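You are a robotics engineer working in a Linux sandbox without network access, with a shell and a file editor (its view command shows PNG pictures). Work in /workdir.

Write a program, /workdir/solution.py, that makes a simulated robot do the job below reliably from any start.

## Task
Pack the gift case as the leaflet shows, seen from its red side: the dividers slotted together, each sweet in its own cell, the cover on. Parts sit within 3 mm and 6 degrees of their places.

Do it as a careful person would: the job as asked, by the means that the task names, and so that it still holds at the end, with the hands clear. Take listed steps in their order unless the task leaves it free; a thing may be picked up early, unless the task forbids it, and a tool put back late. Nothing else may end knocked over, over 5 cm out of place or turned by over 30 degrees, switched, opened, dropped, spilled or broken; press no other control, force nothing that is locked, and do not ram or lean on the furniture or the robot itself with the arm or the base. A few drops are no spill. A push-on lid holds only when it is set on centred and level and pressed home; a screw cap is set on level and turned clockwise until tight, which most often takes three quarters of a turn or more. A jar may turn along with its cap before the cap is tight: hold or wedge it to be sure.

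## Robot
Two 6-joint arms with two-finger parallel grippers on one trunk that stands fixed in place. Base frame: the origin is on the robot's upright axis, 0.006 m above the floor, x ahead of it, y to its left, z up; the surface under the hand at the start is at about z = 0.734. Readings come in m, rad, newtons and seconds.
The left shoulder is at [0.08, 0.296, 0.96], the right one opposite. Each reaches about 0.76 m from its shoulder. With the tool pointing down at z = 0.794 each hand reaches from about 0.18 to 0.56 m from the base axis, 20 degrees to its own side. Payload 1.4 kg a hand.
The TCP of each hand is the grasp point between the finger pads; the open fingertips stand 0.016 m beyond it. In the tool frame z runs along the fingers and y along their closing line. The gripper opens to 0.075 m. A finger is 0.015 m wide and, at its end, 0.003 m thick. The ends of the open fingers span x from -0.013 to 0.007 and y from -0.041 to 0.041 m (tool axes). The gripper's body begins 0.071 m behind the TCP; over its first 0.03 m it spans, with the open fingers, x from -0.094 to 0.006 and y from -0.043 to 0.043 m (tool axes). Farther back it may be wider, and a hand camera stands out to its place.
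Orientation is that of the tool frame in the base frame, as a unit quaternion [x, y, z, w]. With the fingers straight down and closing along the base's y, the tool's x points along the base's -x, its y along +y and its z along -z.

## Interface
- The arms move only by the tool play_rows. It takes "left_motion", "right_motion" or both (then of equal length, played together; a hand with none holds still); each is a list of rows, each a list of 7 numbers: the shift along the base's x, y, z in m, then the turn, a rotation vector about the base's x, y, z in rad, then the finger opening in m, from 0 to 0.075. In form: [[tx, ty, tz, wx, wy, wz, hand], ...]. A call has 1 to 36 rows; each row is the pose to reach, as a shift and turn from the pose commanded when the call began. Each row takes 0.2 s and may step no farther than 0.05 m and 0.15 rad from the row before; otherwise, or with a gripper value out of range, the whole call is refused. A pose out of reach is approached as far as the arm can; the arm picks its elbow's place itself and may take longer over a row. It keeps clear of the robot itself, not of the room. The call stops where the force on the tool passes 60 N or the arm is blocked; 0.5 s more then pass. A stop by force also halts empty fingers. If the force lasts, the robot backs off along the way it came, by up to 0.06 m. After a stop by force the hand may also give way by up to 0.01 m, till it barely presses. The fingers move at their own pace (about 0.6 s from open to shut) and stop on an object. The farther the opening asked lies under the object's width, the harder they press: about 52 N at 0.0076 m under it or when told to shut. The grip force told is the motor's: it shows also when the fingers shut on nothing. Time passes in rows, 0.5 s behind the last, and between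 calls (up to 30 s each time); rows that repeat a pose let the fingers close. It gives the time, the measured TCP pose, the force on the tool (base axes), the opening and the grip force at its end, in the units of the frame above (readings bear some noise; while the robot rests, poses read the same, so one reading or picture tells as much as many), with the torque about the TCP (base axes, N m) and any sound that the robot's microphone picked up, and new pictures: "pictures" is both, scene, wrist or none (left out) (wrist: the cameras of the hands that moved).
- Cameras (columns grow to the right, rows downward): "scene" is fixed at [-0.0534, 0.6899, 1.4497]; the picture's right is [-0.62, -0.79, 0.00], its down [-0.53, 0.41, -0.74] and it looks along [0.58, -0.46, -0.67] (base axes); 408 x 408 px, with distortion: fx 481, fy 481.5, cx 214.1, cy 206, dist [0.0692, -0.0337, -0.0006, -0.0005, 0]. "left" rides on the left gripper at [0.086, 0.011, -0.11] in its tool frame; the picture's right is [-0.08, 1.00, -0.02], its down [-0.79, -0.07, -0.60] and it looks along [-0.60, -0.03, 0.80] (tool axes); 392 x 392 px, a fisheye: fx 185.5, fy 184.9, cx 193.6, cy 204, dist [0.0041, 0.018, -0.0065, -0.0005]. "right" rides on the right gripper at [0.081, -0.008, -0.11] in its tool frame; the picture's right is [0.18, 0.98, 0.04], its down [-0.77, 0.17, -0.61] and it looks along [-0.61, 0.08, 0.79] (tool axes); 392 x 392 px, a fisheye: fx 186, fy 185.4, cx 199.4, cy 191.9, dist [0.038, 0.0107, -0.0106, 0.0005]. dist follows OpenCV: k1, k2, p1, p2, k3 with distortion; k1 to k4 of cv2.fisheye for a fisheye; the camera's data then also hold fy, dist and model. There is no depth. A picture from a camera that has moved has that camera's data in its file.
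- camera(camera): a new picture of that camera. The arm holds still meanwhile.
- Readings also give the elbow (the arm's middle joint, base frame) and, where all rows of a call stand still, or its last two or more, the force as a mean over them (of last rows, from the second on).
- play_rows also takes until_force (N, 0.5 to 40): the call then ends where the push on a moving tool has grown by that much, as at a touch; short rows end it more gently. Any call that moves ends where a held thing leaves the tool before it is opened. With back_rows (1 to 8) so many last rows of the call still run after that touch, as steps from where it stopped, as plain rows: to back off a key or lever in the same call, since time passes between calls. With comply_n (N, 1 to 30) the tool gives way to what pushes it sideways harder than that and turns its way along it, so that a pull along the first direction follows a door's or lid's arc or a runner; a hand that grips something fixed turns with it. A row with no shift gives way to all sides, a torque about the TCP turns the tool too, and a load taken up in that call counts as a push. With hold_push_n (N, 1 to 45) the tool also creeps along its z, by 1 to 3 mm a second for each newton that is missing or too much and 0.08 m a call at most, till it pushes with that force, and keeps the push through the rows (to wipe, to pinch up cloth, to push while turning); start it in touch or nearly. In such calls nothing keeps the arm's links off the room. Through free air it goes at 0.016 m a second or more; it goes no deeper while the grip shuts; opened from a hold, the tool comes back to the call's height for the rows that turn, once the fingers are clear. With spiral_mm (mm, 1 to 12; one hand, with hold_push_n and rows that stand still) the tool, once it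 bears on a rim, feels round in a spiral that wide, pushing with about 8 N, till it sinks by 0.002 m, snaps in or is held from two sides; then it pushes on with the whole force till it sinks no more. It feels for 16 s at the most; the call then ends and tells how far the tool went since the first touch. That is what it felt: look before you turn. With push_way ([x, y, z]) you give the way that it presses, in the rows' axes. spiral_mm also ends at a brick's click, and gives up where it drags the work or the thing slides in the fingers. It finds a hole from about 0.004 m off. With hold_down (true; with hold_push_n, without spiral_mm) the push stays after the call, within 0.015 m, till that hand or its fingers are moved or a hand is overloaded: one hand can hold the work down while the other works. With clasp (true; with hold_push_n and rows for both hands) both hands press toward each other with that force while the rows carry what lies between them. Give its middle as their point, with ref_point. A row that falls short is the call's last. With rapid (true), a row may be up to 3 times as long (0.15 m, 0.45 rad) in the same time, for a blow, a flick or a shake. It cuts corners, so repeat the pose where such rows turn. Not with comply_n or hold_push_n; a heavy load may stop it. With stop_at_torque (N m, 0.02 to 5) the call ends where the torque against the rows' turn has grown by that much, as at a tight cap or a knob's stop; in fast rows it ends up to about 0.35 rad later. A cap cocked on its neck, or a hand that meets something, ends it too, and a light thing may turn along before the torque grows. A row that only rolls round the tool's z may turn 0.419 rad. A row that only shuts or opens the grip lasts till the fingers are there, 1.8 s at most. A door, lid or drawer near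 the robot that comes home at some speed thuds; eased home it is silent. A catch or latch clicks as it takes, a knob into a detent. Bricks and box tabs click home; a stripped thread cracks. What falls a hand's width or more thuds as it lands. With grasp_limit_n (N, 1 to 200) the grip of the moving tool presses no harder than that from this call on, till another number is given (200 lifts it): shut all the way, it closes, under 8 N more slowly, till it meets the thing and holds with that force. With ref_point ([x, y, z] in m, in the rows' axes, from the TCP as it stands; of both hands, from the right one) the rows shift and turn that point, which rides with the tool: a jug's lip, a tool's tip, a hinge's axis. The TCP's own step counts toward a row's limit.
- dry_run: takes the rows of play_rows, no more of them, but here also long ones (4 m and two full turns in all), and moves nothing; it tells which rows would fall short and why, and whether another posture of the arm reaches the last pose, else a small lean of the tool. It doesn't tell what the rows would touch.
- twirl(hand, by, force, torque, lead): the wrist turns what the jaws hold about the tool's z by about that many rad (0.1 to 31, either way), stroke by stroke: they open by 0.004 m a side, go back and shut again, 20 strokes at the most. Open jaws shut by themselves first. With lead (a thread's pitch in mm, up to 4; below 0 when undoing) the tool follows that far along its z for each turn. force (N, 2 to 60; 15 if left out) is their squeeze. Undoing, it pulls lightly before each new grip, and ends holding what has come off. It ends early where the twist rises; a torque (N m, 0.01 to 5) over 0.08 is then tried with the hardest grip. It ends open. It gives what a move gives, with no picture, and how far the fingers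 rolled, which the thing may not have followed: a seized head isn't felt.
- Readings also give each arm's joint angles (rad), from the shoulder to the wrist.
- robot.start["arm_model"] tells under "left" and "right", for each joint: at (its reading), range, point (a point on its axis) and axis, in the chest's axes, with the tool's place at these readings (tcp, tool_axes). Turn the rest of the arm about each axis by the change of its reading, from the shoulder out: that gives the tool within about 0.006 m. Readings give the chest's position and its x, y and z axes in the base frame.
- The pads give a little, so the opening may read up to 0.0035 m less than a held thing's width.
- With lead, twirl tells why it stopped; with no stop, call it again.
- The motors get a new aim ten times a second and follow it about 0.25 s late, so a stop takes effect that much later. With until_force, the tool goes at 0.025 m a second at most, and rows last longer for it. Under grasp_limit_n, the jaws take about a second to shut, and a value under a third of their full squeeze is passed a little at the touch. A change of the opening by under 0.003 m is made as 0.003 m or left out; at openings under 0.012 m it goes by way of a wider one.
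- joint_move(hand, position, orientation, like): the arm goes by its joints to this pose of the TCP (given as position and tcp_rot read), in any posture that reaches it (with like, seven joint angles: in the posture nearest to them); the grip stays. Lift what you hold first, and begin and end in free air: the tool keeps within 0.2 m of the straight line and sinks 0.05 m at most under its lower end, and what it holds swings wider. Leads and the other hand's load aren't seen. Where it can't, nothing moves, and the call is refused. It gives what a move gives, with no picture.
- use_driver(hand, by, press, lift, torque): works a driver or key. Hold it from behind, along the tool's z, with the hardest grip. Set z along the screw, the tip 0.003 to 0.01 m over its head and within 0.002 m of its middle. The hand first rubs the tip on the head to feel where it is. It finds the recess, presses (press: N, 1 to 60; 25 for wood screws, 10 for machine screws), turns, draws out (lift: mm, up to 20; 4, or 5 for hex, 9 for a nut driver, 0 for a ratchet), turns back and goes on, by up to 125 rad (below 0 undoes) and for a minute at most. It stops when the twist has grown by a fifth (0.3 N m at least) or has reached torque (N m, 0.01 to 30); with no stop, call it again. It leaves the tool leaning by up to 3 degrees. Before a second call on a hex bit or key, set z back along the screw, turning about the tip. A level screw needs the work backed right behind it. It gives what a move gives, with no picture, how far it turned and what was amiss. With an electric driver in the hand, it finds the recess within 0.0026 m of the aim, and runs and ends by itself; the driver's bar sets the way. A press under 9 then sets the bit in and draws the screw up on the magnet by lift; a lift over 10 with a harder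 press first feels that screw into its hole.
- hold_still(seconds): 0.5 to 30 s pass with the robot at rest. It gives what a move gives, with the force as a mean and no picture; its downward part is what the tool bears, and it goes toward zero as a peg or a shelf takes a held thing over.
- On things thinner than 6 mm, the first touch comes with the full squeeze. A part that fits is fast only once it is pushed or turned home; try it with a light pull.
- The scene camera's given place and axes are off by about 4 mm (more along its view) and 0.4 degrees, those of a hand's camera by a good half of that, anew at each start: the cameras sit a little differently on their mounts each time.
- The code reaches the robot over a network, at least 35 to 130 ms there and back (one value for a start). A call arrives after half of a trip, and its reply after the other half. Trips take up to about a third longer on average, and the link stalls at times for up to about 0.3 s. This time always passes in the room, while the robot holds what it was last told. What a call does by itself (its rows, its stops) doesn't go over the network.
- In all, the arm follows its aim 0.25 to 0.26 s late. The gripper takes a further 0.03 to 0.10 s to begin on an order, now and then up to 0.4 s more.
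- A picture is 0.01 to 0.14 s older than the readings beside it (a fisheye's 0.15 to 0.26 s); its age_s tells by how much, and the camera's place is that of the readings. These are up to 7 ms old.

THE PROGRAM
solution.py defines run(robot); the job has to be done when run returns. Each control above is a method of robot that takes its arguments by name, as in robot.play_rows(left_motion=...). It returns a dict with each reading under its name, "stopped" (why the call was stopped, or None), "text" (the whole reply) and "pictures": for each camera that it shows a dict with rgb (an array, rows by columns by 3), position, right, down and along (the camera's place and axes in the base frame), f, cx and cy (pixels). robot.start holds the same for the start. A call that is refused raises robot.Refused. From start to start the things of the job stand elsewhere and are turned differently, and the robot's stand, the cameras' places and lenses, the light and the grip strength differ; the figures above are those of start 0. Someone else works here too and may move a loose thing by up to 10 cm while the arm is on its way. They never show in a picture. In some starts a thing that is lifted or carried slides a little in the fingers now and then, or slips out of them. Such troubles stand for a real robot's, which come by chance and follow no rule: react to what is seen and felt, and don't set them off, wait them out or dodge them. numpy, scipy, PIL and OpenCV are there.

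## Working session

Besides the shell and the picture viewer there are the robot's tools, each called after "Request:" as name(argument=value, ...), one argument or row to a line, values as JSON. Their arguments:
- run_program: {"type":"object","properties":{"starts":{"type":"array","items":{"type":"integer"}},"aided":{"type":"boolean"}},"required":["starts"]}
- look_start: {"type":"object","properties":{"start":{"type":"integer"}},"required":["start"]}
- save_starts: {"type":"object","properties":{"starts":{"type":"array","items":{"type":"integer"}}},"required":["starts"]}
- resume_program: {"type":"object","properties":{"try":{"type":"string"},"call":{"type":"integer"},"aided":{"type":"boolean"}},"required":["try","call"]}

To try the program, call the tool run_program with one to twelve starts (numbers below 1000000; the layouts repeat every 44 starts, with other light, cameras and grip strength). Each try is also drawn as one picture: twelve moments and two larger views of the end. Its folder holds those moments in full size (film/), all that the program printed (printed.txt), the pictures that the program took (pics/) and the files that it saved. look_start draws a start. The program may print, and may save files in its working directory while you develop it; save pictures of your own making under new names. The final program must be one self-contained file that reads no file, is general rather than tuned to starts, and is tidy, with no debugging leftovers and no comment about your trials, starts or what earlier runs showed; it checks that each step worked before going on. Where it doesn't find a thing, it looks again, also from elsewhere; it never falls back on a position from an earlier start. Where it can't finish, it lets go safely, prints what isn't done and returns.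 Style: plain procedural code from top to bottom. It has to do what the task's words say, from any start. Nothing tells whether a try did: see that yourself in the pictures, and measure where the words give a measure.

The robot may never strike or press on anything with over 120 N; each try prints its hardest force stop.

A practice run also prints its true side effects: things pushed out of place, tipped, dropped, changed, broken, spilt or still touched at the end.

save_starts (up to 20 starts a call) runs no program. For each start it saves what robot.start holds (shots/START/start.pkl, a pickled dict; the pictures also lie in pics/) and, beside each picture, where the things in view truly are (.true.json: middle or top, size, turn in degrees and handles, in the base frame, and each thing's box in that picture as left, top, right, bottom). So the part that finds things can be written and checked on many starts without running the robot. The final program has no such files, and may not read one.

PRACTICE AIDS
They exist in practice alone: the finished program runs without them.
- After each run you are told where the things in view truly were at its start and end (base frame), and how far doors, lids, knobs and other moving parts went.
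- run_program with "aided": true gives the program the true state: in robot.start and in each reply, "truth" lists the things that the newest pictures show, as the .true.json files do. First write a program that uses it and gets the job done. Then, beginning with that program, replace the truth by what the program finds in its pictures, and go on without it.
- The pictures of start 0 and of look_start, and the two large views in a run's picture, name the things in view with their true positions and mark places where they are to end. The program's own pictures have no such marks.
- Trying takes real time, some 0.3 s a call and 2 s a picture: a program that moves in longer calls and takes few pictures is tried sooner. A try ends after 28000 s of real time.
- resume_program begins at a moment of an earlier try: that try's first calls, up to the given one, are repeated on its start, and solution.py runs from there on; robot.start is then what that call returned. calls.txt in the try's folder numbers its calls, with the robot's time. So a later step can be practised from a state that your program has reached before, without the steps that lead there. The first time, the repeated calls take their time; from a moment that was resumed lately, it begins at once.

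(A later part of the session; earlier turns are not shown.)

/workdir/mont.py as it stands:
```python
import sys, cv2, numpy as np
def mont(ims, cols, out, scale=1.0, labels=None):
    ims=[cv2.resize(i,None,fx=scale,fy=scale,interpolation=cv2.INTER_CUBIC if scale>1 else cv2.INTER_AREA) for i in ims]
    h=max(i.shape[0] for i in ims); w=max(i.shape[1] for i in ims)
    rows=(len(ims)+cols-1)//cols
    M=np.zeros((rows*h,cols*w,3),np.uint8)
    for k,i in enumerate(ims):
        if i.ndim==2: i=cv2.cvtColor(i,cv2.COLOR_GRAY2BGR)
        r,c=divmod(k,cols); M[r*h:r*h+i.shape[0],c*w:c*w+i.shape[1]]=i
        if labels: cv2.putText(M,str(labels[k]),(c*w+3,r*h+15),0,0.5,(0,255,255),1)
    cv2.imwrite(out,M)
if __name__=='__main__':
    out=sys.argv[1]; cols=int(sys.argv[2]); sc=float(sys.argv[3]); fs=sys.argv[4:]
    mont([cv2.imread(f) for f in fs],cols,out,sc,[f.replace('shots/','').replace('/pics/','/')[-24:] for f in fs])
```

View /workdir/v/a.png

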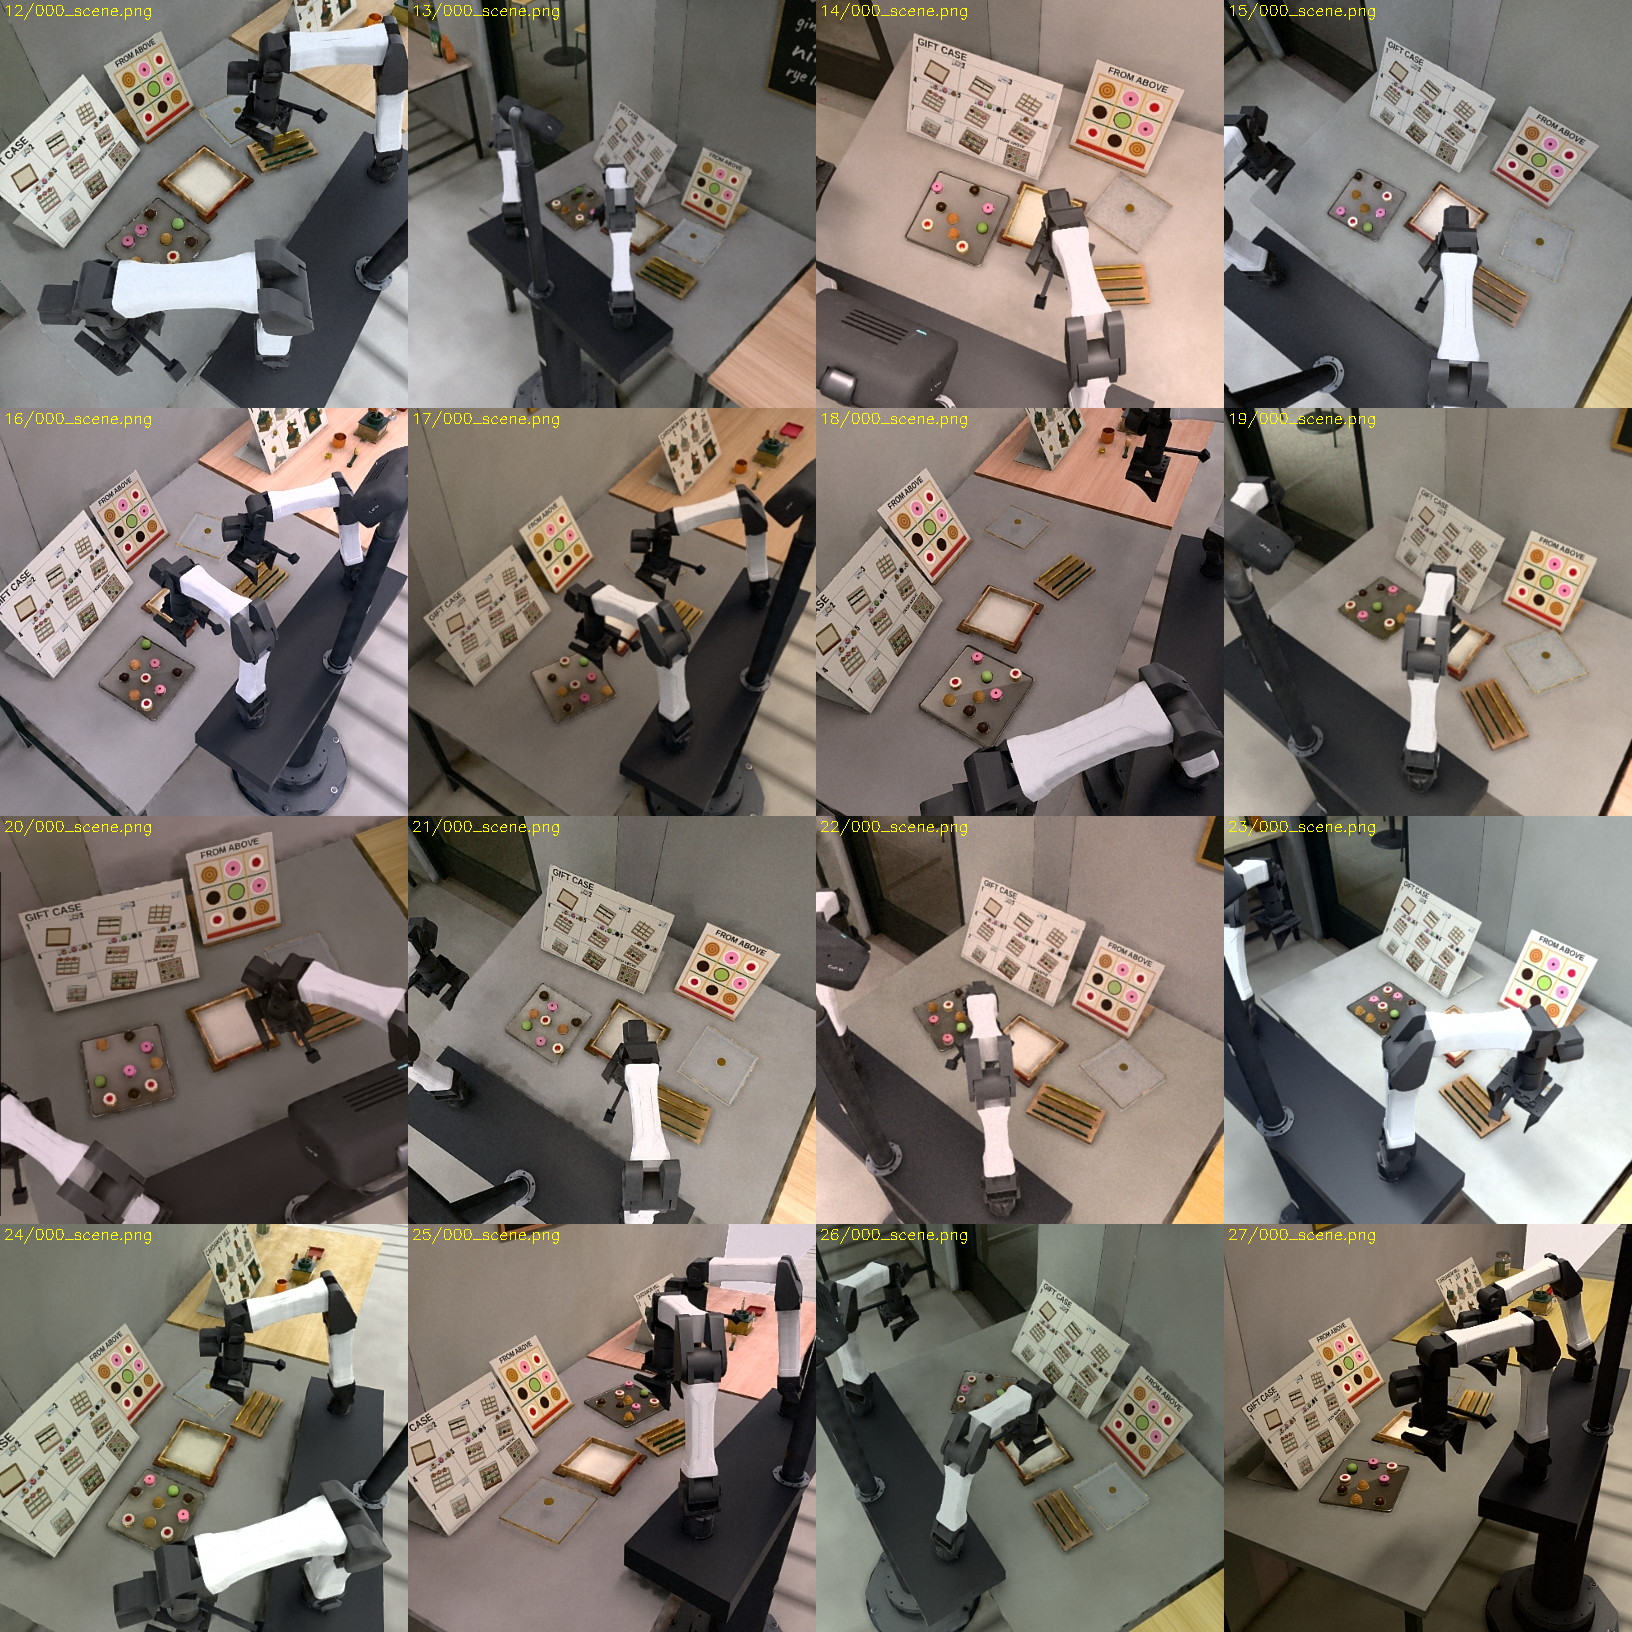

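View /workdir/v/b.png

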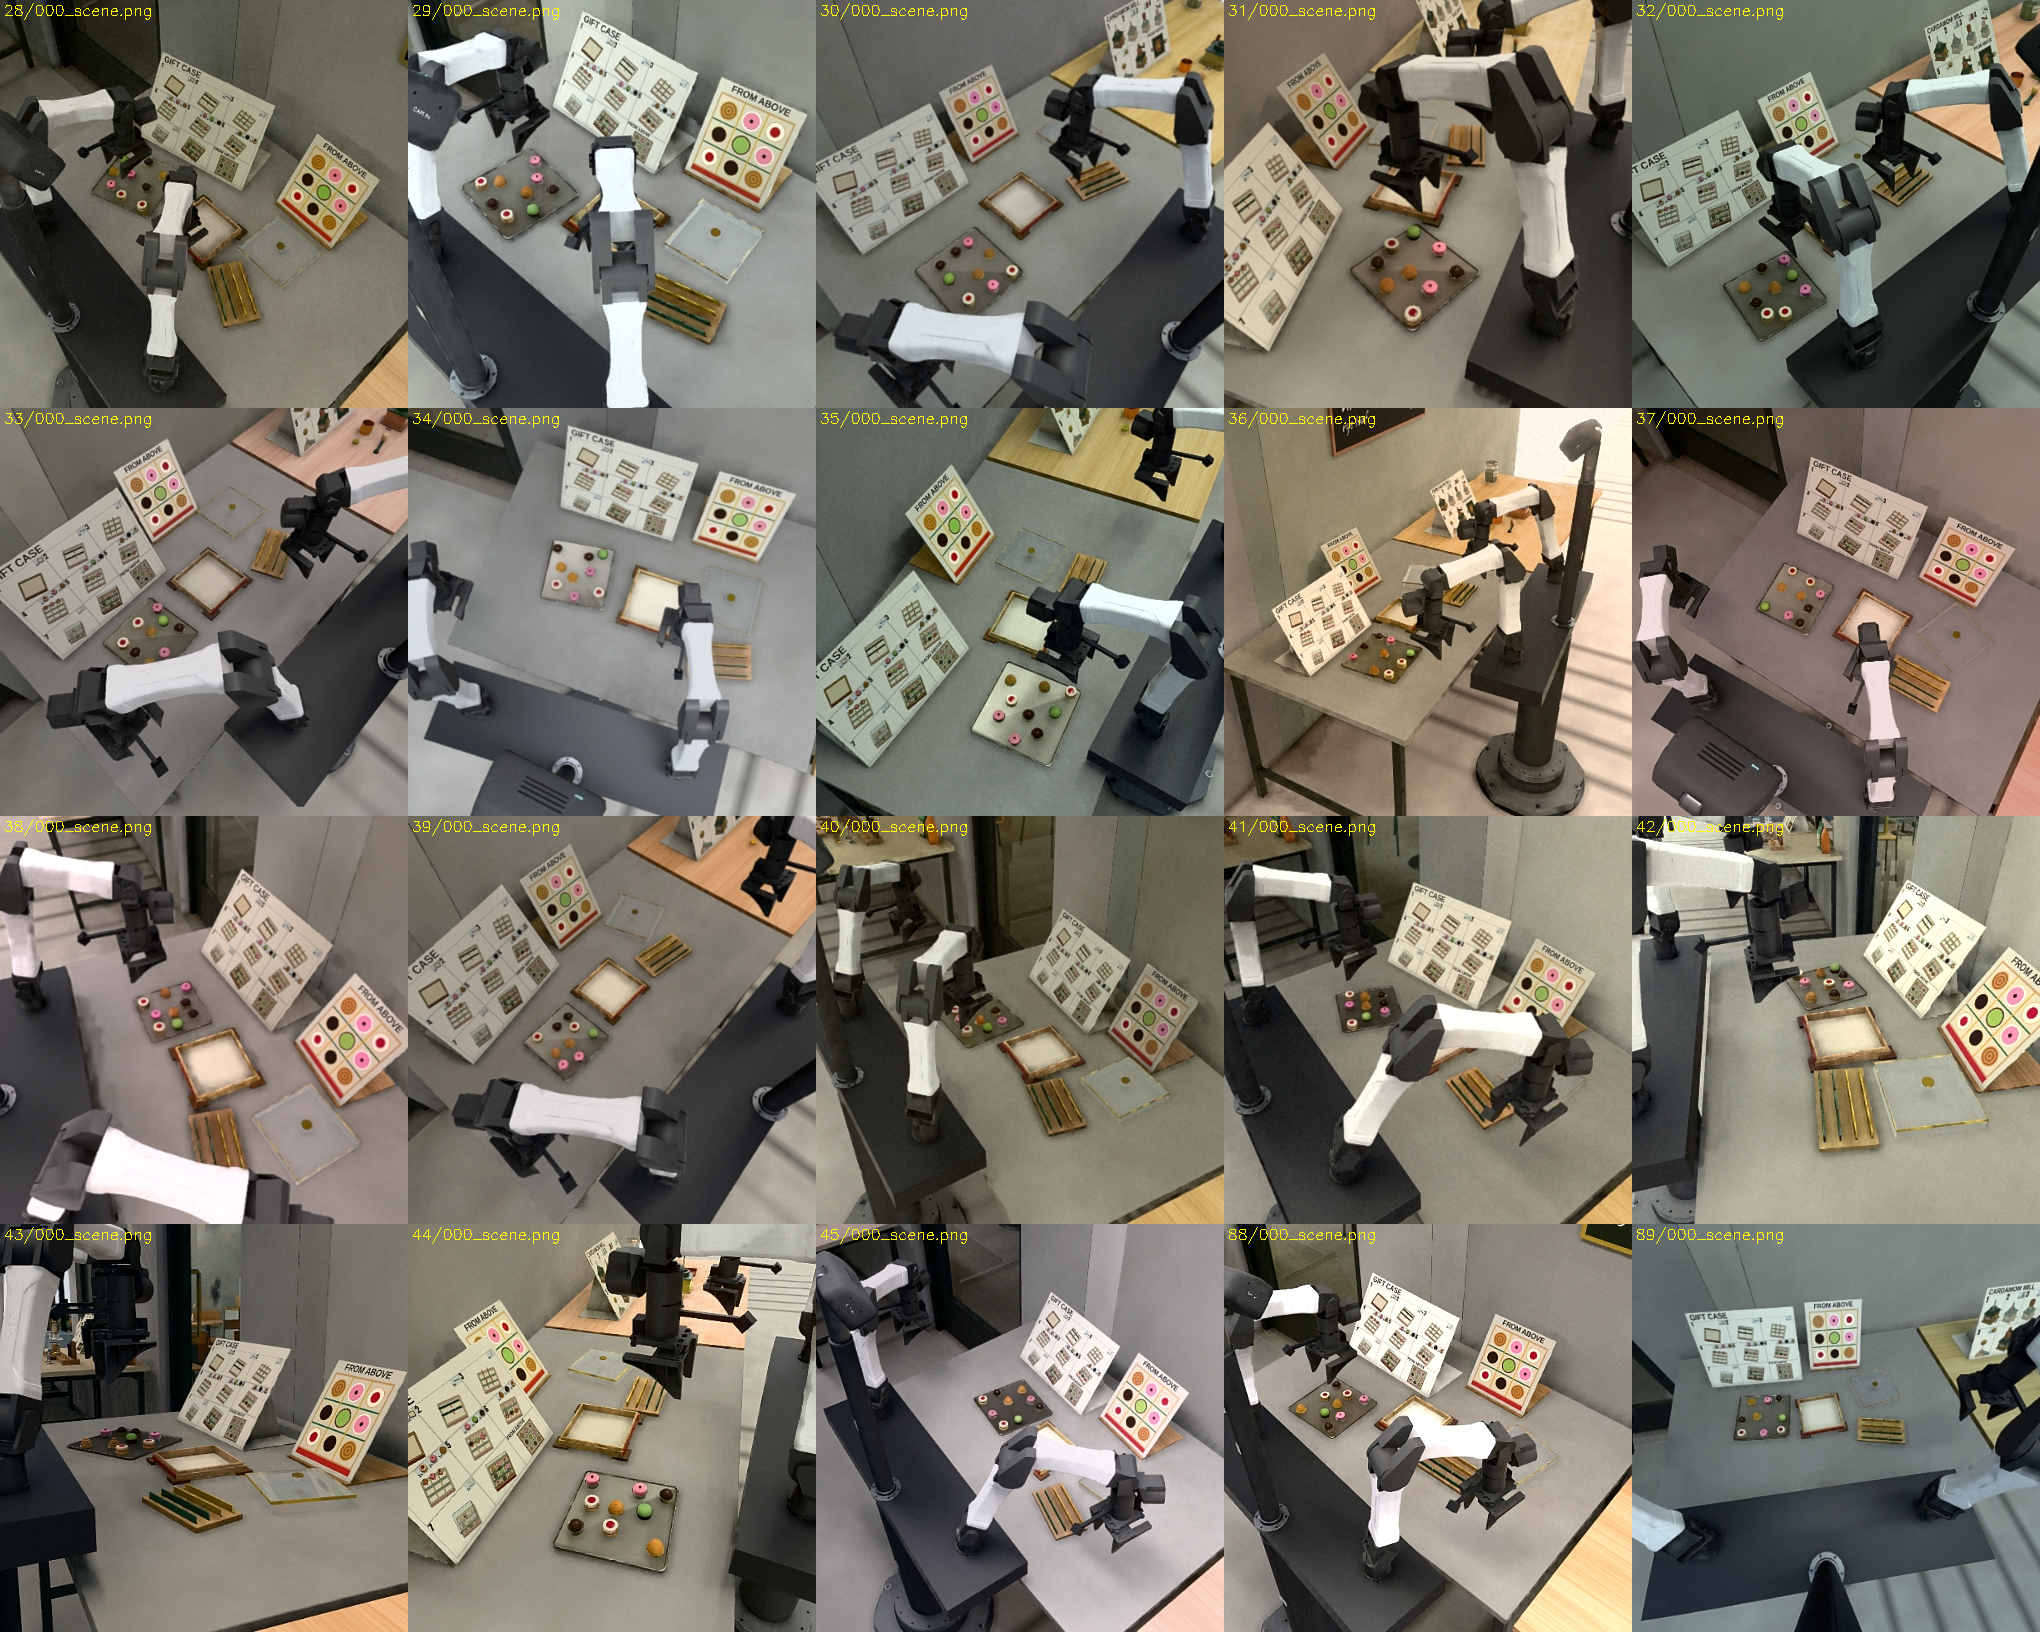

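```bash
cd /workdir && cat > kin.py <<'E'
import numpy as np
from scipy.spatial.transform import Rotation as Rot
def rv(v):
    return Rot.from_rotvec(v).as_matrix()
def fk(m,q,full=False):
    R=np.eye(3); t=np.array([0,0,0.96]); pts=[];axs=[]
    for i in range(7):
        a=np.array(m['axis'][i]); p=np.array(m['point'][i])
        pts.append(R@p+t); axs.append(R@a)
        if i==2: continue
        Ri=rv(a/np.linalg.norm(a)*(q[i]-m['at'][i]))
        t=t+R@(p-Ri@p); R=R@Ri
    P=R@np.array(m['tcp'])+t; RR=R@np.array(m['tool_axes']).T
    return (P,RR,np.array(pts),np.array(axs)) if full else (P,RR)
def ik(m,P,R,q0=None,it=60):
    q=np.array(m['at'] if q0 is None else q0,float); lo,hi=np.array(m['range']).T
    for k in range(it):
        p,r,pts,axs=fk(m,q,True)
        e=np.r_[P-p,0.2*Rot.from_matrix(R@r.T).as_rotvec()]
        if np.linalg.norm(e)<1e-5: break
        J=np.r_[np.cross(axs,p-pts).T,0.2*axs.T]
        d=J.T@np.linalg.solve(J@J.T+1e-4*np.eye(6),e)
        q=np.clip(q+d*min(1,0.4/np.abs(d).max()),lo,hi)
    return q,np.linalg.norm(e)
E
python3 - <<'E'
import pickle,numpy as np
from kin import *
np.set_printoptions(precision=4,suppress=True)
for s in [0,1,2]:
  S=pickle.load(open(f'shots/{s}/start.pkl','rb'))
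  for h in ['left','right']:
    m=S['arm_model'][h]
    P,R,pts,axs=fk(m,[0,0,0,np.pi/2,np.pi/2,np.pi/2,0],True)
    print(h,P);
    if s==0: print(R);print(pts);print(axs)
    P,R=fk(m,S[h+'_joint angles']); Rr=Rot.from_quat(S[h+'_tcp_rot']).as_matrix()
    print(P-S[h+'_position'],Rot.from_matrix(R@Rr.T).as_rotvec())
    c=S['pictures'][h]; print('cam',Rr.T@(c['position']-S[h+'_position']), Rr.T@c['along'], Rr.T@c['right'])
E
python3 mont.py v/a.png 4 1 $(for i in 0 1 2 3 4 5; do echo shots/$i/pics/000_left.png shots/$i/pics/000_right.png; done)
```

```text
left [0.281  0.3    1.0438]
[[-1.      0.0002  0.0001]
 [ 0.0002  1.     -0.    ]
 [-0.0001 -0.     -1.    ]]
[[0.06   0.3    0.9191]
 [0.08   0.2999 0.96  ]
 [0.08   0.2999 0.96  ]
 [0.0799 0.3    1.224 ]
 [0.325  0.2999 1.2841]
 [0.3644 0.3    1.2101]
 [0.325  0.3    1.1748]]
[[ 0.      0.     -1.    ]
 [-0.      1.      0.    ]
 [ 0.      0.      0.    ]
 [-0.      1.      0.    ]
 [-0.      1.     -0.    ]
 [ 1.      0.      0.0001]
 [-0.0001  0.      1.    ]]
[0.0004 0.     0.0003] [-0.0019 -0.0002 -0.0002]
cam [ 0.0852  0.0129 -0.1101] [-0.6033 -0.0306  0.7969] [-0.0763  0.997  -0.0195]
right [ 0.281  -0.3     1.0437]
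[[-1.     -0.     -0.    ]
 [-0.      1.     -0.0001]
 [ 0.0001 -0.0001 -1.    ]]
[[ 0.06   -0.3     0.9191]
 [ 0.08   -0.2999  0.96  ]
 [ 0.08   -0.2999  0.96  ]
 [ 0.0799 -0.3     1.224 ]
 [ 0.325  -0.3     1.284 ]
 [ 0.3645 -0.3     1.21  ]
 [ 0.325  -0.3     1.1747]]
[[ 0.      0.      1.    ]
 [-0.0001  1.      0.    ]
 [ 0.      0.      0.    ]
 [-0.0001  1.      0.    ]
 [-0.0001  1.      0.    ]
 [-1.     -0.0001  0.0001]
 [-0.     -0.0001 -1.    ]]
[-0.0001  0.      0.0003] [ 0.0008 -0.0013  0.    ]
cam [ 0.0809 -0.009  -0.1101] [-0.6062  0.0817  0.7911] [0.1818 0.9827 0.0378]
left [0.2811 0.3    1.0437]
[0.0001 0.0002 0.0001] [0.0003 0.0004 0.0001]
cam [ 0.0845  0.0074 -0.1074] [-0.5487  0.002   0.8361] [0.0111 0.9999 0.005 ]
right [ 0.281  -0.3     1.0437]
[ 0.0003  0.0001 -0.    ] [ 0.     -0.0004 -0.0011]
cam [ 0.0849 -0.0035 -0.1079] [-0.5582  0.1125  0.8221] [0.2087 0.978  0.0079]
left [0.281  0.3    1.0437]
[ 0.0004 -0.0003  0.0002] [-0.0011  0.0001 -0.0021]
cam [ 0.078   0.008  -0.1062] [-0.5738 -0.1212  0.81  ] [-0.2031  0.9791  0.0027]
right [ 0.281  -0.3     1.0437]
[-0.0002 -0.      0.0003] [ 0.0005 -0.0006 -0.0001]
cam [ 0.0825 -0.004  -0.1071] [-0.6661  0.094   0.7399] [ 0.1166  0.9929 -0.0213]
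```

View /workdir/v/a.png

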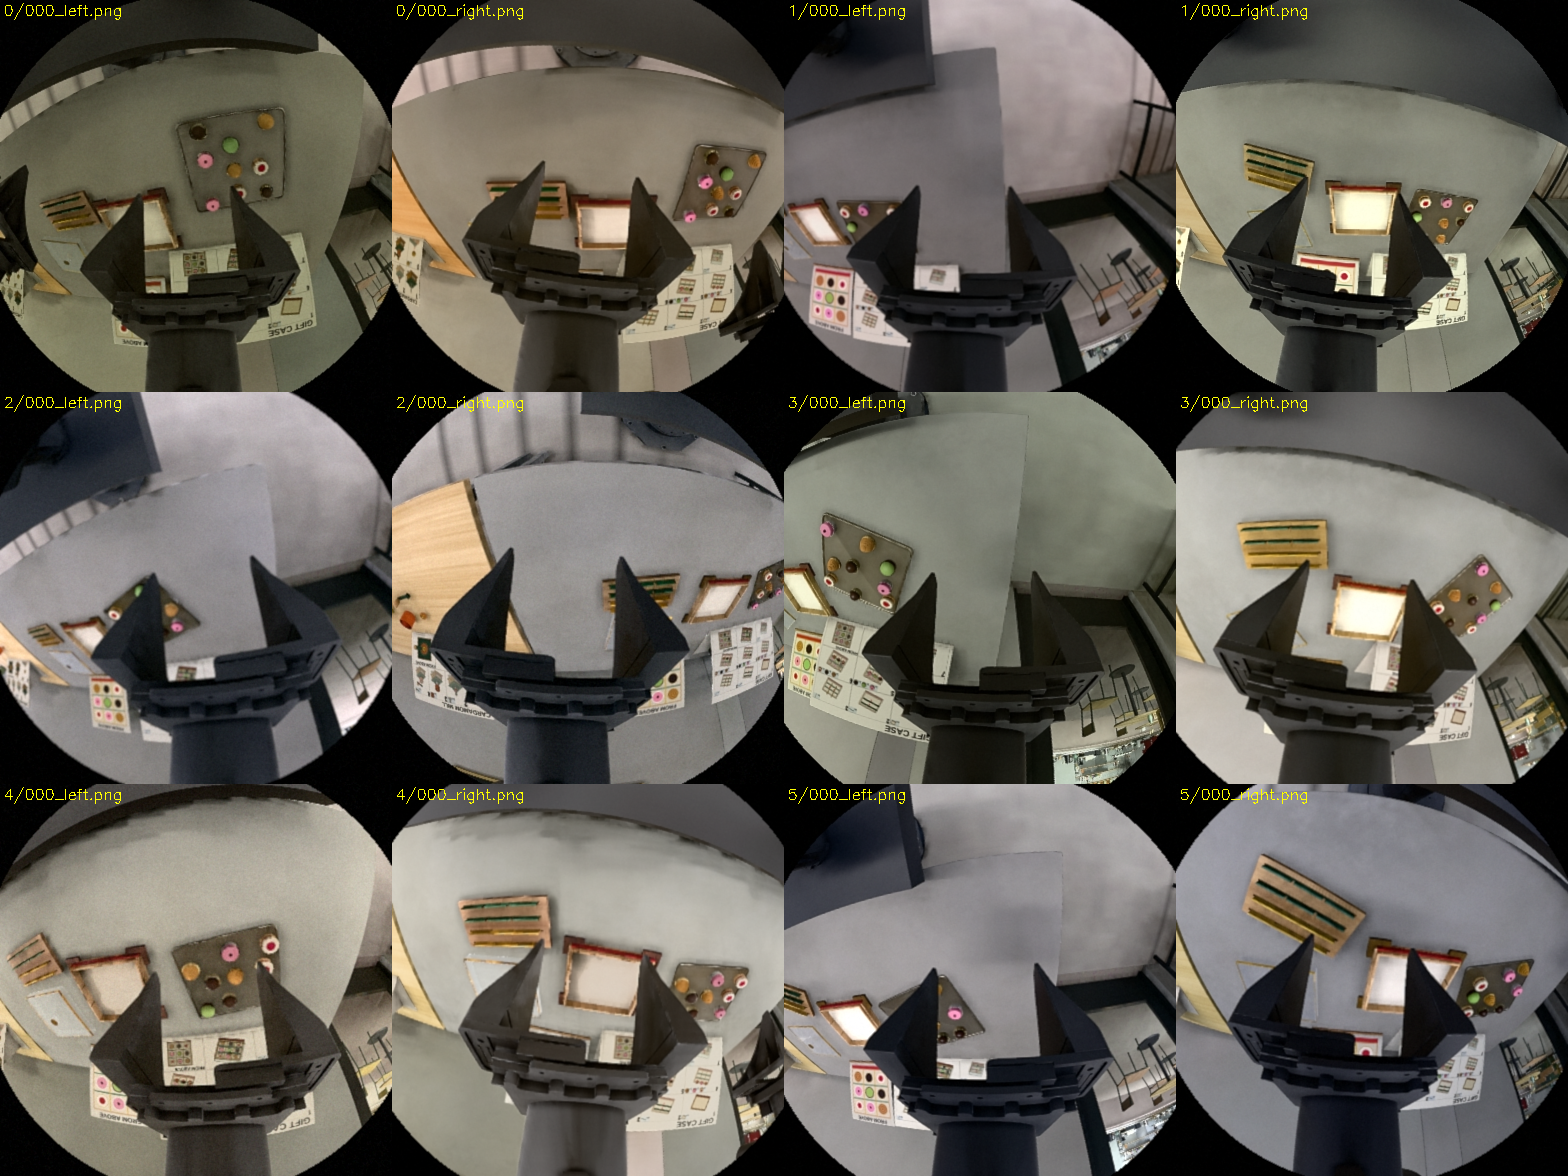

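```bash
cd /workdir && cat > truth.py <<'E'
import json,pickle,numpy as np
def things(s):
    T={}
    for c in ['scene','left','right']:
        for t in json.load(open(f'/workdir/shots/{s}/pics/000_{c}.true.json'))['things']:
            T[(t['name'],tuple(t['centre']))]=t
    return list(T.values())
def one(s,n):
    for t in things(s):
        if t['name']==n: return t
E
python3 - <<'E'
import pickle,numpy as np
from kin import *
from truth import *
np.set_printoptions(precision=3,suppress=True)
S=pickle.load(open(f'shots/0/start.pkl','rb')); m=S['arm_model']['right']
def frame(yaw,pitch,roll):
    return rv([0,0,yaw])@np.diag([-1.,1,-1])@rv([roll,0,0])@rv([0,-pitch,0])
for s in range(44):
    c=one(s,'gift case')
    sz={t['name']:t['size'] for t in things(s)}
    if not c: continue
    a=np.radians(c['yaw']+90); f=np.array([np.cos(a),np.sin(a),0]); l=np.array([-f[1],f[0],0])
    P=np.array(c['centre'])+f*c['size'][0]*0.15+[0,0,0.015]
    out=[]
    for side in [1,-1]:
      best=None
      for roll in range(0,40,3):
        ok=[]
        for pitch in range(-45,46,15):
            q,e=ik(m,P,frame(a+side*np.pi/2,np.radians(pitch),side*np.radians(roll)),[0.6,1,0,0.5,1.3,1.57,-side*1.0])
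            if e<1e-3: ok.append(pitch)
        if ok: best=(roll,ok);break
      out.append(best)
    print(s,c['centre'],c['size'],c['foot_top_z'],c['yaw'],sz['green divider'],sz['gold divider'][0],sz['clear cover'][2],sz['rum ball'][0],out)
E
```

```text
1 [0.497, -0.051, 0.745] [0.172, 0.172, 0.025] [0.733, 0.758] -86.0 [0.159, 0.003, 0.019] 0.153 0.044 0.033 [(0, [15, 30, 45]), (0, [-45, -30, -15, 0, 15])]
5 [0.535, 0.072, 0.752] [0.197, 0.197, 0.029] [0.737, 0.766] -86.0 [0.181, 0.003, 0.022] 0.175 0.051 0.038 [(6, [45]), (3, [-45])]
6 [0.494, -0.006, 0.759] [0.188, 0.188, 0.028] [0.745, 0.773] -96.0 [0.173, 0.003, 0.021] 0.168 0.048 0.037 [(0, [15, 30, 45]), (21, [-45])]
7 [0.583, 0.099, 0.749] [0.196, 0.196, 0.029] [0.734, 0.763] -87.0 [0.18, 0.003, 0.021] 0.174 0.05 0.038 [(24, [45]), (27, [-45, -30])]
9 [0.538, -0.111, 0.755] [0.192, 0.192, 0.028] [0.74, 0.769] -93.0 [0.177, 0.003, 0.021] 0.171 0.049 0.037 [(0, [15, 30, 45]), (0, [-45, -30, -15, 0])]
10 [0.502, 0.016, 0.744] [0.172, 0.172, 0.025] [0.731, 0.757] -96.0 [0.159, 0.003, 0.019] 0.154 0.044 0.034 [(0, [30, 45]), (30, [-45])]
11 [0.467, 0.13, 0.758] [0.195, 0.195, 0.029] [0.743, 0.772] -85.0 [0.18, 0.003, 0.021] 0.174 0.05 0.038 [(0, [45]), (33, [-45, -30])]
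12 [0.494, -0.047, 0.762] [0.192, 0.192, 0.028] [0.748, 0.776] -97.0 [0.177, 0.003, 0.021] 0.171 0.049 0.037 [(0, [15, 30, 45]), (0, [-45, -30, -15])]
13 [0.505, 0.074, 0.75] [0.193, 0.193, 0.028] [0.736, 0.764] -87.0 [0.178, 0.003, 0.021] 0.172 0.05 0.038 [(0, [45]), (0, [-30])]
14 [0.512, -0.038, 0.753] [0.174, 0.174, 0.026] [0.74, 0.765] -88.0 [0.16, 0.003, 0.019] 0.155 0.045 0.034 [(0, [30, 45]), (0, [-45, -30, -15, 0])]
15 [0.533, -0.011, 0.759] [0.188, 0.188, 0.028] [0.745, 0.773] -92.0 [0.173, 0.003, 0.021] 0.168 0.048 0.037 [(0, [45]), (0, [-45, -30, -15])]
19 [0.516, -0.046, 0.763] [0.195, 0.195, 0.029] [0.749, 0.778] -86.0 [0.179, 0.003, 0.021] 0.173 0.05 0.038 [(0, [30, 45]), (0, [-45, -30, -15, 0])]
20 [0.466, -0.061, 0.743] [0.171, 0.171, 0.025] [0.73, 0.756] -90.0 [0.158, 0.003, 0.019] 0.152 0.044 0.033 [(0, [0, 15, 30, 45]), (0, [-45, -30, -15, 0])]
21 [0.51, -0.027, 0.763] [0.197, 0.197, 0.029] [0.748, 0.777] -90.0 [0.181, 0.003, 0.022] 0.175 0.051 0.038 [(0, [30, 45]), (0, [-45, -30, -15, 0])]
22 [0.52, 0.001, 0.747] [0.192, 0.192, 0.028] [0.733, 0.761] -90.0 [0.177, 0.003, 0.021] 0.171 0.049 0.037 [(0, [30, 45]), (0, [-45, -30, -15])]
24 [0.477, -0.072, 0.756] [0.191, 0.191, 0.028] [0.742, 0.77] -96.0 [0.176, 0.003, 0.021] 0.17 0.049 0.037 [(0, [0, 15, 30, 45]), (0, [-45, -30, -15])]
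25 [0.458, 0.13, 0.756] [0.181, 0.181, 0.027] [0.743, 0.77] -83.0 [0.167, 0.003, 0.02] 0.161 0.047 0.035 [(0, [45]), (27, [-45])]
26 [0.489, -0.085, 0.75] [0.173, 0.173, 0.026] [0.737, 0.762] -92.0 [0.159, 0.003, 0.019] 0.154 0.044 0.034 [(0, [0, 15, 30, 45]), (0, [-45, -30, -15, 0, 15])]
27 [0.522, 0.076, 0.748] [0.173, 0.173, 0.026] [0.735, 0.76] -92.0 [0.16, 0.003, 0.019] 0.155 0.045 0.034 [(0, [45]), (33, [-45, -30])]
30 [0.545, -0.133, 0.755] [0.18, 0.18, 0.026] [0.741, 0.768] -95.0 [0.165, 0.003, 0.02] 0.16 0.046 0.035 [(0, [15, 30, 45]), (0, [-45, -30, -15, 0])]
32 [0.48, 0.013, 0.746] [0.179, 0.179, 0.026] [0.733, 0.759] -88.0 [0.165, 0.003, 0.02] 0.159 0.046 0.035 [(0, [15, 30, 45]), (0, [-45, -30, -15])]
33 [0.545, 0.11, 0.747] [0.19, 0.19, 0.028] [0.733, 0.761] -87.0 [0.175, 0.003, 0.021] 0.169 0.049 0.037 [(15, [45]), (18, [-30])]
34 [0.549, -0.113, 0.753] [0.193, 0.193, 0.028] [0.738, 0.767] -93.0 [0.177, 0.003, 0.021] 0.172 0.049 0.037 [(0, [30, 45]), (0, [-45, -30, -15, 0])]
35 [0.501, 0.147, 0.762] [0.171, 0.171, 0.025] [0.749, 0.774] -84.0 [0.157, 0.003, 0.019] 0.152 0.044 0.033 [(12, [45]), (27, [-45])]
36 [0.598, 0.049, 0.749] [0.178, 0.178, 0.026] [0.736, 0.762] -94.0 [0.164, 0.003, 0.02] 0.159 0.046 0.035 [(18, [45]), (18, [-30])]
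37 [0.566, -0.034, 0.756] [0.192, 0.192, 0.028] [0.742, 0.771] -93.0 [0.177, 0.003, 0.021] 0.171 0.049 0.037 [(0, [45]), (0, [-45, -30])]
40 [0.552, -0.085, 0.746] [0.189, 0.189, 0.028] [0.732, 0.76] -93.0 [0.175, 0.003, 0.021] 0.169 0.049 0.037 [(0, [30, 45]), (0, [-45, -30, -15])]
42 [0.525, -0.08, 0.76] [0.195, 0.195, 0.029] [0.745, 0.774] -90.0 [0.18, 0.003, 0.021] 0.174 0.05 0.038 [(0, [15, 30, 45]), (0, [-45, -30, -15, 0])]
```

```bash
cd /workdir && cat > base0.py <<'E'
import numpy as np, pickle
from scipy.spatial.transform import Rotation as Rot
np.set_printoptions(precision=4,suppress=True,linewidth=200)
def rv(v): return Rot.from_rotvec(v).as_matrix()
def lg(R): return Rot.from_matrix(R).as_rotvec()
def frame(yaw,pitch=0,roll=0):
    return rv([0,0,np.radians(yaw)])@np.diag([-1.,1,-1])@rv([np.radians(roll),0,0])@rv([0,-np.radians(pitch),0])
G={}
LOG=[]
def init(robot):
    G['r']=robot; G['last']=robot.start
    for h in ['left','right']:
        G[h]=[np.array(robot.start[h+'_position']),Rot.from_quat(robot.start[h+'_tcp_rot']).as_matrix(),0.075]
def read(h):
    return np.array(G['last'][h+'_position']),Rot.from_quat(G['last'][h+'_tcp_rot']).as_matrix()
def move(h,P=None,R=None,w=None,step=0.03,hold=0,**kw):
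    p0,R0,w0=G[h]
    P=p0 if P is None else np.array(P,float); R=R0 if R is None else R; w=w0 if w is None else w
    d=P-p0; a=lg(R@R0.T)
    n=int(min(36-hold,max(1,np.ceil(np.linalg.norm(d)/step),np.ceil(np.linalg.norm(a)/0.12))))
    rows=[[*map(float,d*k/n),*map(float,a*k/n),w] for k in range(1,n+1)]
    rows+=[rows[-1]]*hold
    r=G['r'].play_rows(**{h+'_motion':rows},**kw)
    G['last']=r; G[h]=[P,R,w]
    p,Rr=read(h)
    print(h,'cmd',P,'err',(p-P)*1000,np.degrees(lg(Rr@R.T)),'F',r[h+'_ft_force'],'w',r[h+'_grip_width'],r[h+'_gripper_force'],r['stopped'])
    return r
def pic(c,tag=''):
    r=G['r'].camera(camera=c)
    LOG.append((tag,c,r,{k:v for k,v in G['last'].items() if k!='pictures'}))
    return r
def save():
    pickle.dump((G['r'].start,LOG),open('log.pkl','wb'))
E
cat base0.py > solution.py; cat >> solution.py <<'E'
def run(robot):
    init(robot)
    r=move('left',[0.25,0.4,1.0],frame(0)); print(r['text'])
    c=np.array([0.477,-0.072,0.77])
    move('right',c+[-0.05,0,0.15],frame(0)); r=pic('right'); print(r['text'], r.keys())
    move('right',c+[0.0,0,0.06],frame(0)); pic('right')
    move('right',c+[0.03,0,0.035],frame(0)); pic('right')
    move('right',c+[0.0,0,0.06],frame(84,20)); pic('right')
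    move('right',c+[0.0,0.03,0.035],frame(84,20)); pic('right')
    move('right',w=0.003,hold=4); pic('right'); pic('scene')
    move('right',c+[0.0,0,0.1],frame(0,0),w=0.075)
    r=move('right',c+[0.0,-0.02,0.04],frame(-90,-10)); pic('right'); print(r['text'])
    move('right',c+[0.0,0,0.1],frame(0,0),w=0.075)
    k=np.array([0.315,-0.303,0.77])
    move('right',k+[0.0,0,0.1],frame(0,0)); pic('right')
    move('right',k+[0.0,0,0.04],frame(-12,0)); pic('right')
    move('right',k+[0.0,0,0.04],frame(-12,35)); pic('right')
    move('right',k+[0.0,0,0.05],frame(78,20)); pic('right')
    move('right',k+[0.0,0,0.12],frame(0,0))
    k=np.array([0.517,-0.342,0.79])
    move('right',k+[0.0,0,0.06],frame(0,0)); pic('right')
    move('right',k+[-0.05,0,0.04],frame(0,30)); pic('right')
    move('right',[0.55,-0.2,0.95],frame(10,30)); pic('right')
    move('right',[0.3,-0.3,0.95],frame(0,0))
    move('left',[0.56,0.2,0.97],frame(0,30)); pic('left')
    move('left',[0.62,0.2,0.97],frame(0,30)); pic('left'); pic('scene')
    save()
E
```

```text
(no output)
```

Request:
run_program(
  starts=[24],
  aided=true,
)

```text
start 24: the program ran to its end; ended at 49 s after 39 calls; force stops 0; side effects: none; picture: runs/005_start24/film.png
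truly, at the start (base frame, m): green divider middle [0.27, -0.294, 0.759], turned -102.0 degrees; gold divider middle [0.331, -0.306, 0.759], turned -102.0 degrees; green divider middle [0.3, -0.3, 0.759], turned -102.0 degrees; gold divider middle [0.361, -0.313, 0.759], turned -102.0 degrees; beehive sweet middle [0.52, 0.219, 0.762], turned -84.0 degrees; punch cake middle [0.574, 0.092, 0.76], turned -163.0 degrees; jam biscuit middle [0.456, 0.236, 0.758], turned 60.0 degrees; rum ball middle [0.599, 0.141, 0.761], turned 156.0 degrees; marzipan dome middle [0.49, 0.104, 0.761], turned -57.0 degrees; punch cake middle [0.433, 0.173, 0.76], turned -71.0 degrees; jam biscuit middle [0.579, 0.232, 0.758], turned -35.0 degrees; rum ball middle [0.438, 0.113, 0.761], turned -43.0 degrees; beehive sweet middle [0.521, 0.151, 0.762], turned -148.0 degrees; clear cover middle [0.517, -0.342, 0.767], turned 160.0 degrees; divider rack middle [0.315, -0.303, 0.749], turned -102.0 degrees; gift case middle [0.477, -0.072, 0.756], turned -96.0 degrees
truly, at the end (base frame, m): green divider middle [0.27, -0.294, 0.759], turned -102.0 degrees; gold divider middle [0.331, -0.306, 0.759], turned -102.0 degrees; green divider middle [0.3, -0.3, 0.759], turned -102.0 degrees; gold divider middle [0.361, -0.313, 0.759], turned -102.0 degrees; beehive sweet middle [0.52, 0.219, 0.762], turned -84.0 degrees; punch cake middle [0.574, 0.092, 0.76], turned -163.0 degrees; jam biscuit middle [0.456, 0.236, 0.758], turned 60.0 degrees; rum ball middle [0.599, 0.141, 0.761], turned 156.0 degrees; marzipan dome middle [0.49, 0.104, 0.761], turned -57.0 degrees; punch cake middle [0.433, 0.173, 0.76], turned -71.0 degrees; jam biscuit middle [0.579, 0.232, 0.758], turned -35.0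 degrees; rum ball middle [0.438, 0.113, 0.761], turned -43.0 degrees; beehive sweet middle [0.521, 0.151, 0.762], turned -148.0 degrees; clear cover middle [0.517, -0.342, 0.767], turned 160.0 degrees; divider rack middle [0.315, -0.303, 0.749], turned -102.0 degrees; leaflet middle [0.807, 0.15, 0.884], turned -96.0 degrees
61  0.0534] F [0.8, 0.3, -0.2] w 0.0022 0.0 None
right cmd [ 0.477 -0.072  0.87 ] err [-17.2   1.9  15.5] [ 0.4584 -0.3438  0.3438] F [-5.7, -2.9, -1.9] w 0.0749 0.1 None
right cmd [ 0.477 -0.092  0.81 ] err [-17.2   0.8   9.6] [-0.3448  0.3825  0.2775] F [-1.8, 0.3, 0.1] w 0.0749 0.0 None
clock: 19.1
left_position: [0.2521, 0.4037, 0.9996]
left_tcp_rot: [0.001, 1.0, 0.001, 0.001]
left_ft_force: [0.8, 0.3, 0.2]
left_ft_torque: [0.02, -0.01, 0.01]
left_grip_width: 0.0749
left_gripper_force: 0.0
left_joint angles: [-0.414, -0.056, 0.0, 1.801, 1.393, 1.573, -0.414]
left_elbow: [0.065, 0.302, 1.2239]
right_position: [0.4598, -0.0912, 0.8196]
right_tcp_rot: [0.703, 0.706, 0.057, -0.062]
right_ft_force: [-1.8, 0.3, 0.1]
right_ft_torque: [-0.05, -0.03, 0.02]
right_grip_width: 0.0749
right_gripper_force: 0.0
right_joint angles: [0.33, 0.716, 0.0, 1.543, 0.834, 1.408, 1.901]
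right_elbow: [0.243, -0.2373, 1.159]
right joints allow a turn about the tool's z of: [0.0, -4.014]
chest position: [-0.0002, -0.0, 0.96]
chest axes: [[1.0, 0.0, 0.0], [0.0, 1.0, 0.0], [0.0, 0.0, 1.0]]
right cmd [ 0.477 -0.072  0.87 ] err [-15.7   2.4  16.2] [ 0.4584 -0.4584 -0.3438] F [2.6, -0.4, 0.4] w 0.0749 0.1 None
right cmd [ 0.315 -0.303  0.87 ] err [-16.3   2.7  12.5] [-0.2292  0.1146 -0.1146] F [2.6, -0.1, 1.4] w 0.0749 0.1 None
right cmd [ 0.315 -0.303  0.81 ] err [-15.1   1.9  12.7] [-0.2638 -0.3178  0.1799] F [2.6, -0.1, -0.4] w 0.0749 0.1 None
right cmd [ 0.315 -0.303  0.81 ] err [-17.    1.7  12.5] [0.2467 0.3623 0.2732] F [2.2, -0.9, 0.5] w 0.0749 0.0 None
right cmd [ 0.315 -0.303  0.82 ] err [-18.1   1.3  12.1] [ 0.264   0.249  -0.3186] F [-2.8, -0.6, -0.5] w 0.0749 0.0 None
right cmd [ 0.315 -0.303  0.89 ] err [-17.9   2.2  11.3] [0.3438 0.     0.4584] F [-3.4, 0.5, -0.2] w 0.0749 0.0 None
right cmd [ 0.517 -0.342  0.85 ] err [-14.    4.1  12.9] [ 0.3438 -0.3438  0.2292] F [-7.9, 1.3, 0.1] w 0.0749 0.1 None
right cmd [ 0.467 -0.342  0.83 ] err [-14.4   3.   11.7] [ 0.     -0.0178  0.    ] F [4.6, -1.2, -0.2] w 0.0749 0.1 None
right cmd [ 0.55 -0.2   0.95] err [-18.4   0.1  12. ] [ 0.3989 -0.4652  0.1928] F [-5.7, -3.1, -2.4] w 0.0749 0.1 None
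right cmd [ 0.3  -0.3   0.95] err [-14.9   3.4  11.3] [ 0.      0.     -0.2292] F [1.4, 0.5, 0.7] w 0.0749 0.1 None
left cmd [0.56 0.2  0.97] err [-0.7  1.2  0.8] [-0.1324 -0.0178 -0.3913] F [-6.5, 1.8, -2.1] w 0.0749 0.0 None
left cmd [0.62 0.2  0.97] err [-10.2   0.6  -0.1] [ 0.1404 -0.3796 -0.081 ] F [2.5, -0.7, -0.4] w 0.0749 0.1 None
```

```bash
cd /workdir; ls runs/005_start24 runs/005_start24/pics | head -80 | tr '\n' ' '; grep -v "^left_\|^right_\|^chest\|^clock" runs/005_start24/printed.txt | head -20 | cut -c1-400; python3 mont.py v/a.png 3 1.5 $(ls runs/005_start24/pics/*right.png | sed -n 2,10p)
```

```text
runs/005_start24: calls.txt film film.png log.pkl pics printed.txt solution.py  runs/005_start24/pics: 000_left.json 000_left.png 000_right.json 000_right.png 000_scene.json 000_scene.png 003_right.json 003_right.png 005_right.json 005_right.png 008_right.json 008_right.png 010_right.json 010_right.png 012_right.json 012_right.png 015_right.json 015_right.png 016_scene.json 016_scene.png 020_right.json 020_right.png 024_right.json 024_right.png 026_right.json 026_right.png 028_right.json 028_right.png 031_right.json 031_right.png 035_right.json 035_right.png 037_right.json 037_right.png 039_right.json 039_right.png 043_left.json 043_left.png 045_left.json 045_left.png 046_scene.json 046_scene.png left cmd [0.25 0.4  1.  ] err [ 2.2  3.6 -0.4] [ 0.1146 -0.1146 -0.1146] F [0.3, 1.3, -0.1] w 0.0749 0.0 None
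left joints allow a turn about the tool's z of: [1.745, -2.618]
right cmd [ 0.427 -0.072  0.92 ] err [-2.2  2.7 -0.1] [ 0.3438  0.     -0.1146] F [-7.2, -4.8, -2.8] w 0.0749 0.1 None
taken dict_keys(['stopped', 'text', 'taken', 'truth', 'pictures'])
right cmd [ 0.477 -0.072  0.83 ] err [-1.8  2.2  1.9] [ 0.3438  0.1146 -0.1146] F [-6.6, -3.4, 0.6] w 0.0749 0.0 None
right cmd [ 0.507 -0.072  0.805] err [-16.6   3.3  14.2] [ 0.4584 -0.2292 -0.2292] F [-0.8, -0.3, 1.6] w 0.0749 0.1 None
right cmd [ 0.477 -0.072  0.83 ] err [-18.    0.9   9.7] [-0.2389  0.4301 -0.1016] F [-3.7, -2.2, -0.2] w 0.0749 0.1 None
right cmd [ 0.477 -0.042  0.805] err [-20.3  -0.   14.5] [0.2377 0.3767 0.0622] F [-0.4, 0.4, 0.4] w 0.0749 0.1 None
right cmd [ 0.477 -0.042  0.805] err [-18.2   1.   14.4] [ 0.2261 -0.1161  0.0534] F [0.8, 0.3, -0.2] w 0.0022 0.0 None
right cmd [ 0.477 -0.072  0.87 ] err [-17.2   1.9  15.5] [ 0.4584 -0.3438  0.3438] F [-5.7, -2.9, -1.9] w 0.0749 0.1 None
right cmd [ 0.477 -0.092  0.81 ] err [-17.2   0.8   9.6] [-0.3448  0.3825  0.2775] F [-1.8, 0.3, 0.1] w 0.0749 0.0 None
right joints allow a turn about the tool's z of: [0.0, -4.014]
right cmd [ 0.477 -0.072  0.87 ] err [-15.7   2.4  16.2] [ 0.4584 -0.4584 -0.3438] F [2.6, -0.4, 0.4] w 0.0749 0.1 None
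right cmd [ 0.315 -0.303  0.87 ] err [-16.3   2.7  12.5] [-0.2292  0.1146 -0.1146] F [2.6, -0.1, 1.4] w 0.0749 0.1 None
right cmd [ 0.315 -0.303  0.81 ] err [-15.1   1.9  12.7] [-0.2638 -0.3178  0.1799] F [2.6, -0.1, -0.4] w 0.0749 0.1 None
right cmd [ 0.315 -0.303  0.81 ] err [-17.    1.7  12.5] [0.2467 0.3623 0.2732] F [2.2, -0.9, 0.5] w 0.0749 0.0 None
right cmd [ 0.315 -0.303  0.82 ] err [-18.1   1.3  12.1] [ 0.264   0.249  -0.3186] F [-2.8, -0.6, -0.5] w 0.0749 0.0 None
right cmd [ 0.315 -0.303  0.89 ] err [-17.9   2.2  11.3] [0.3438 0.     0.4584] F [-3.4, 0.5, -0.2] w 0.0749 0.0 None
right cmd [ 0.517 -0.342  0.85 ] err [-14.    4.1  12.9] [ 0.3438 -0.3438  0.2292] F [-7.9, 1.3, 0.1] w 0.0749 0.1 None
right cmd [ 0.467 -0.342  0.83 ] err [-14.4   3.   11.7] [ 0.     -0.0178  0.    ] F [4.6, -1.2, -0.2] w 0.0749 0.1 None
```

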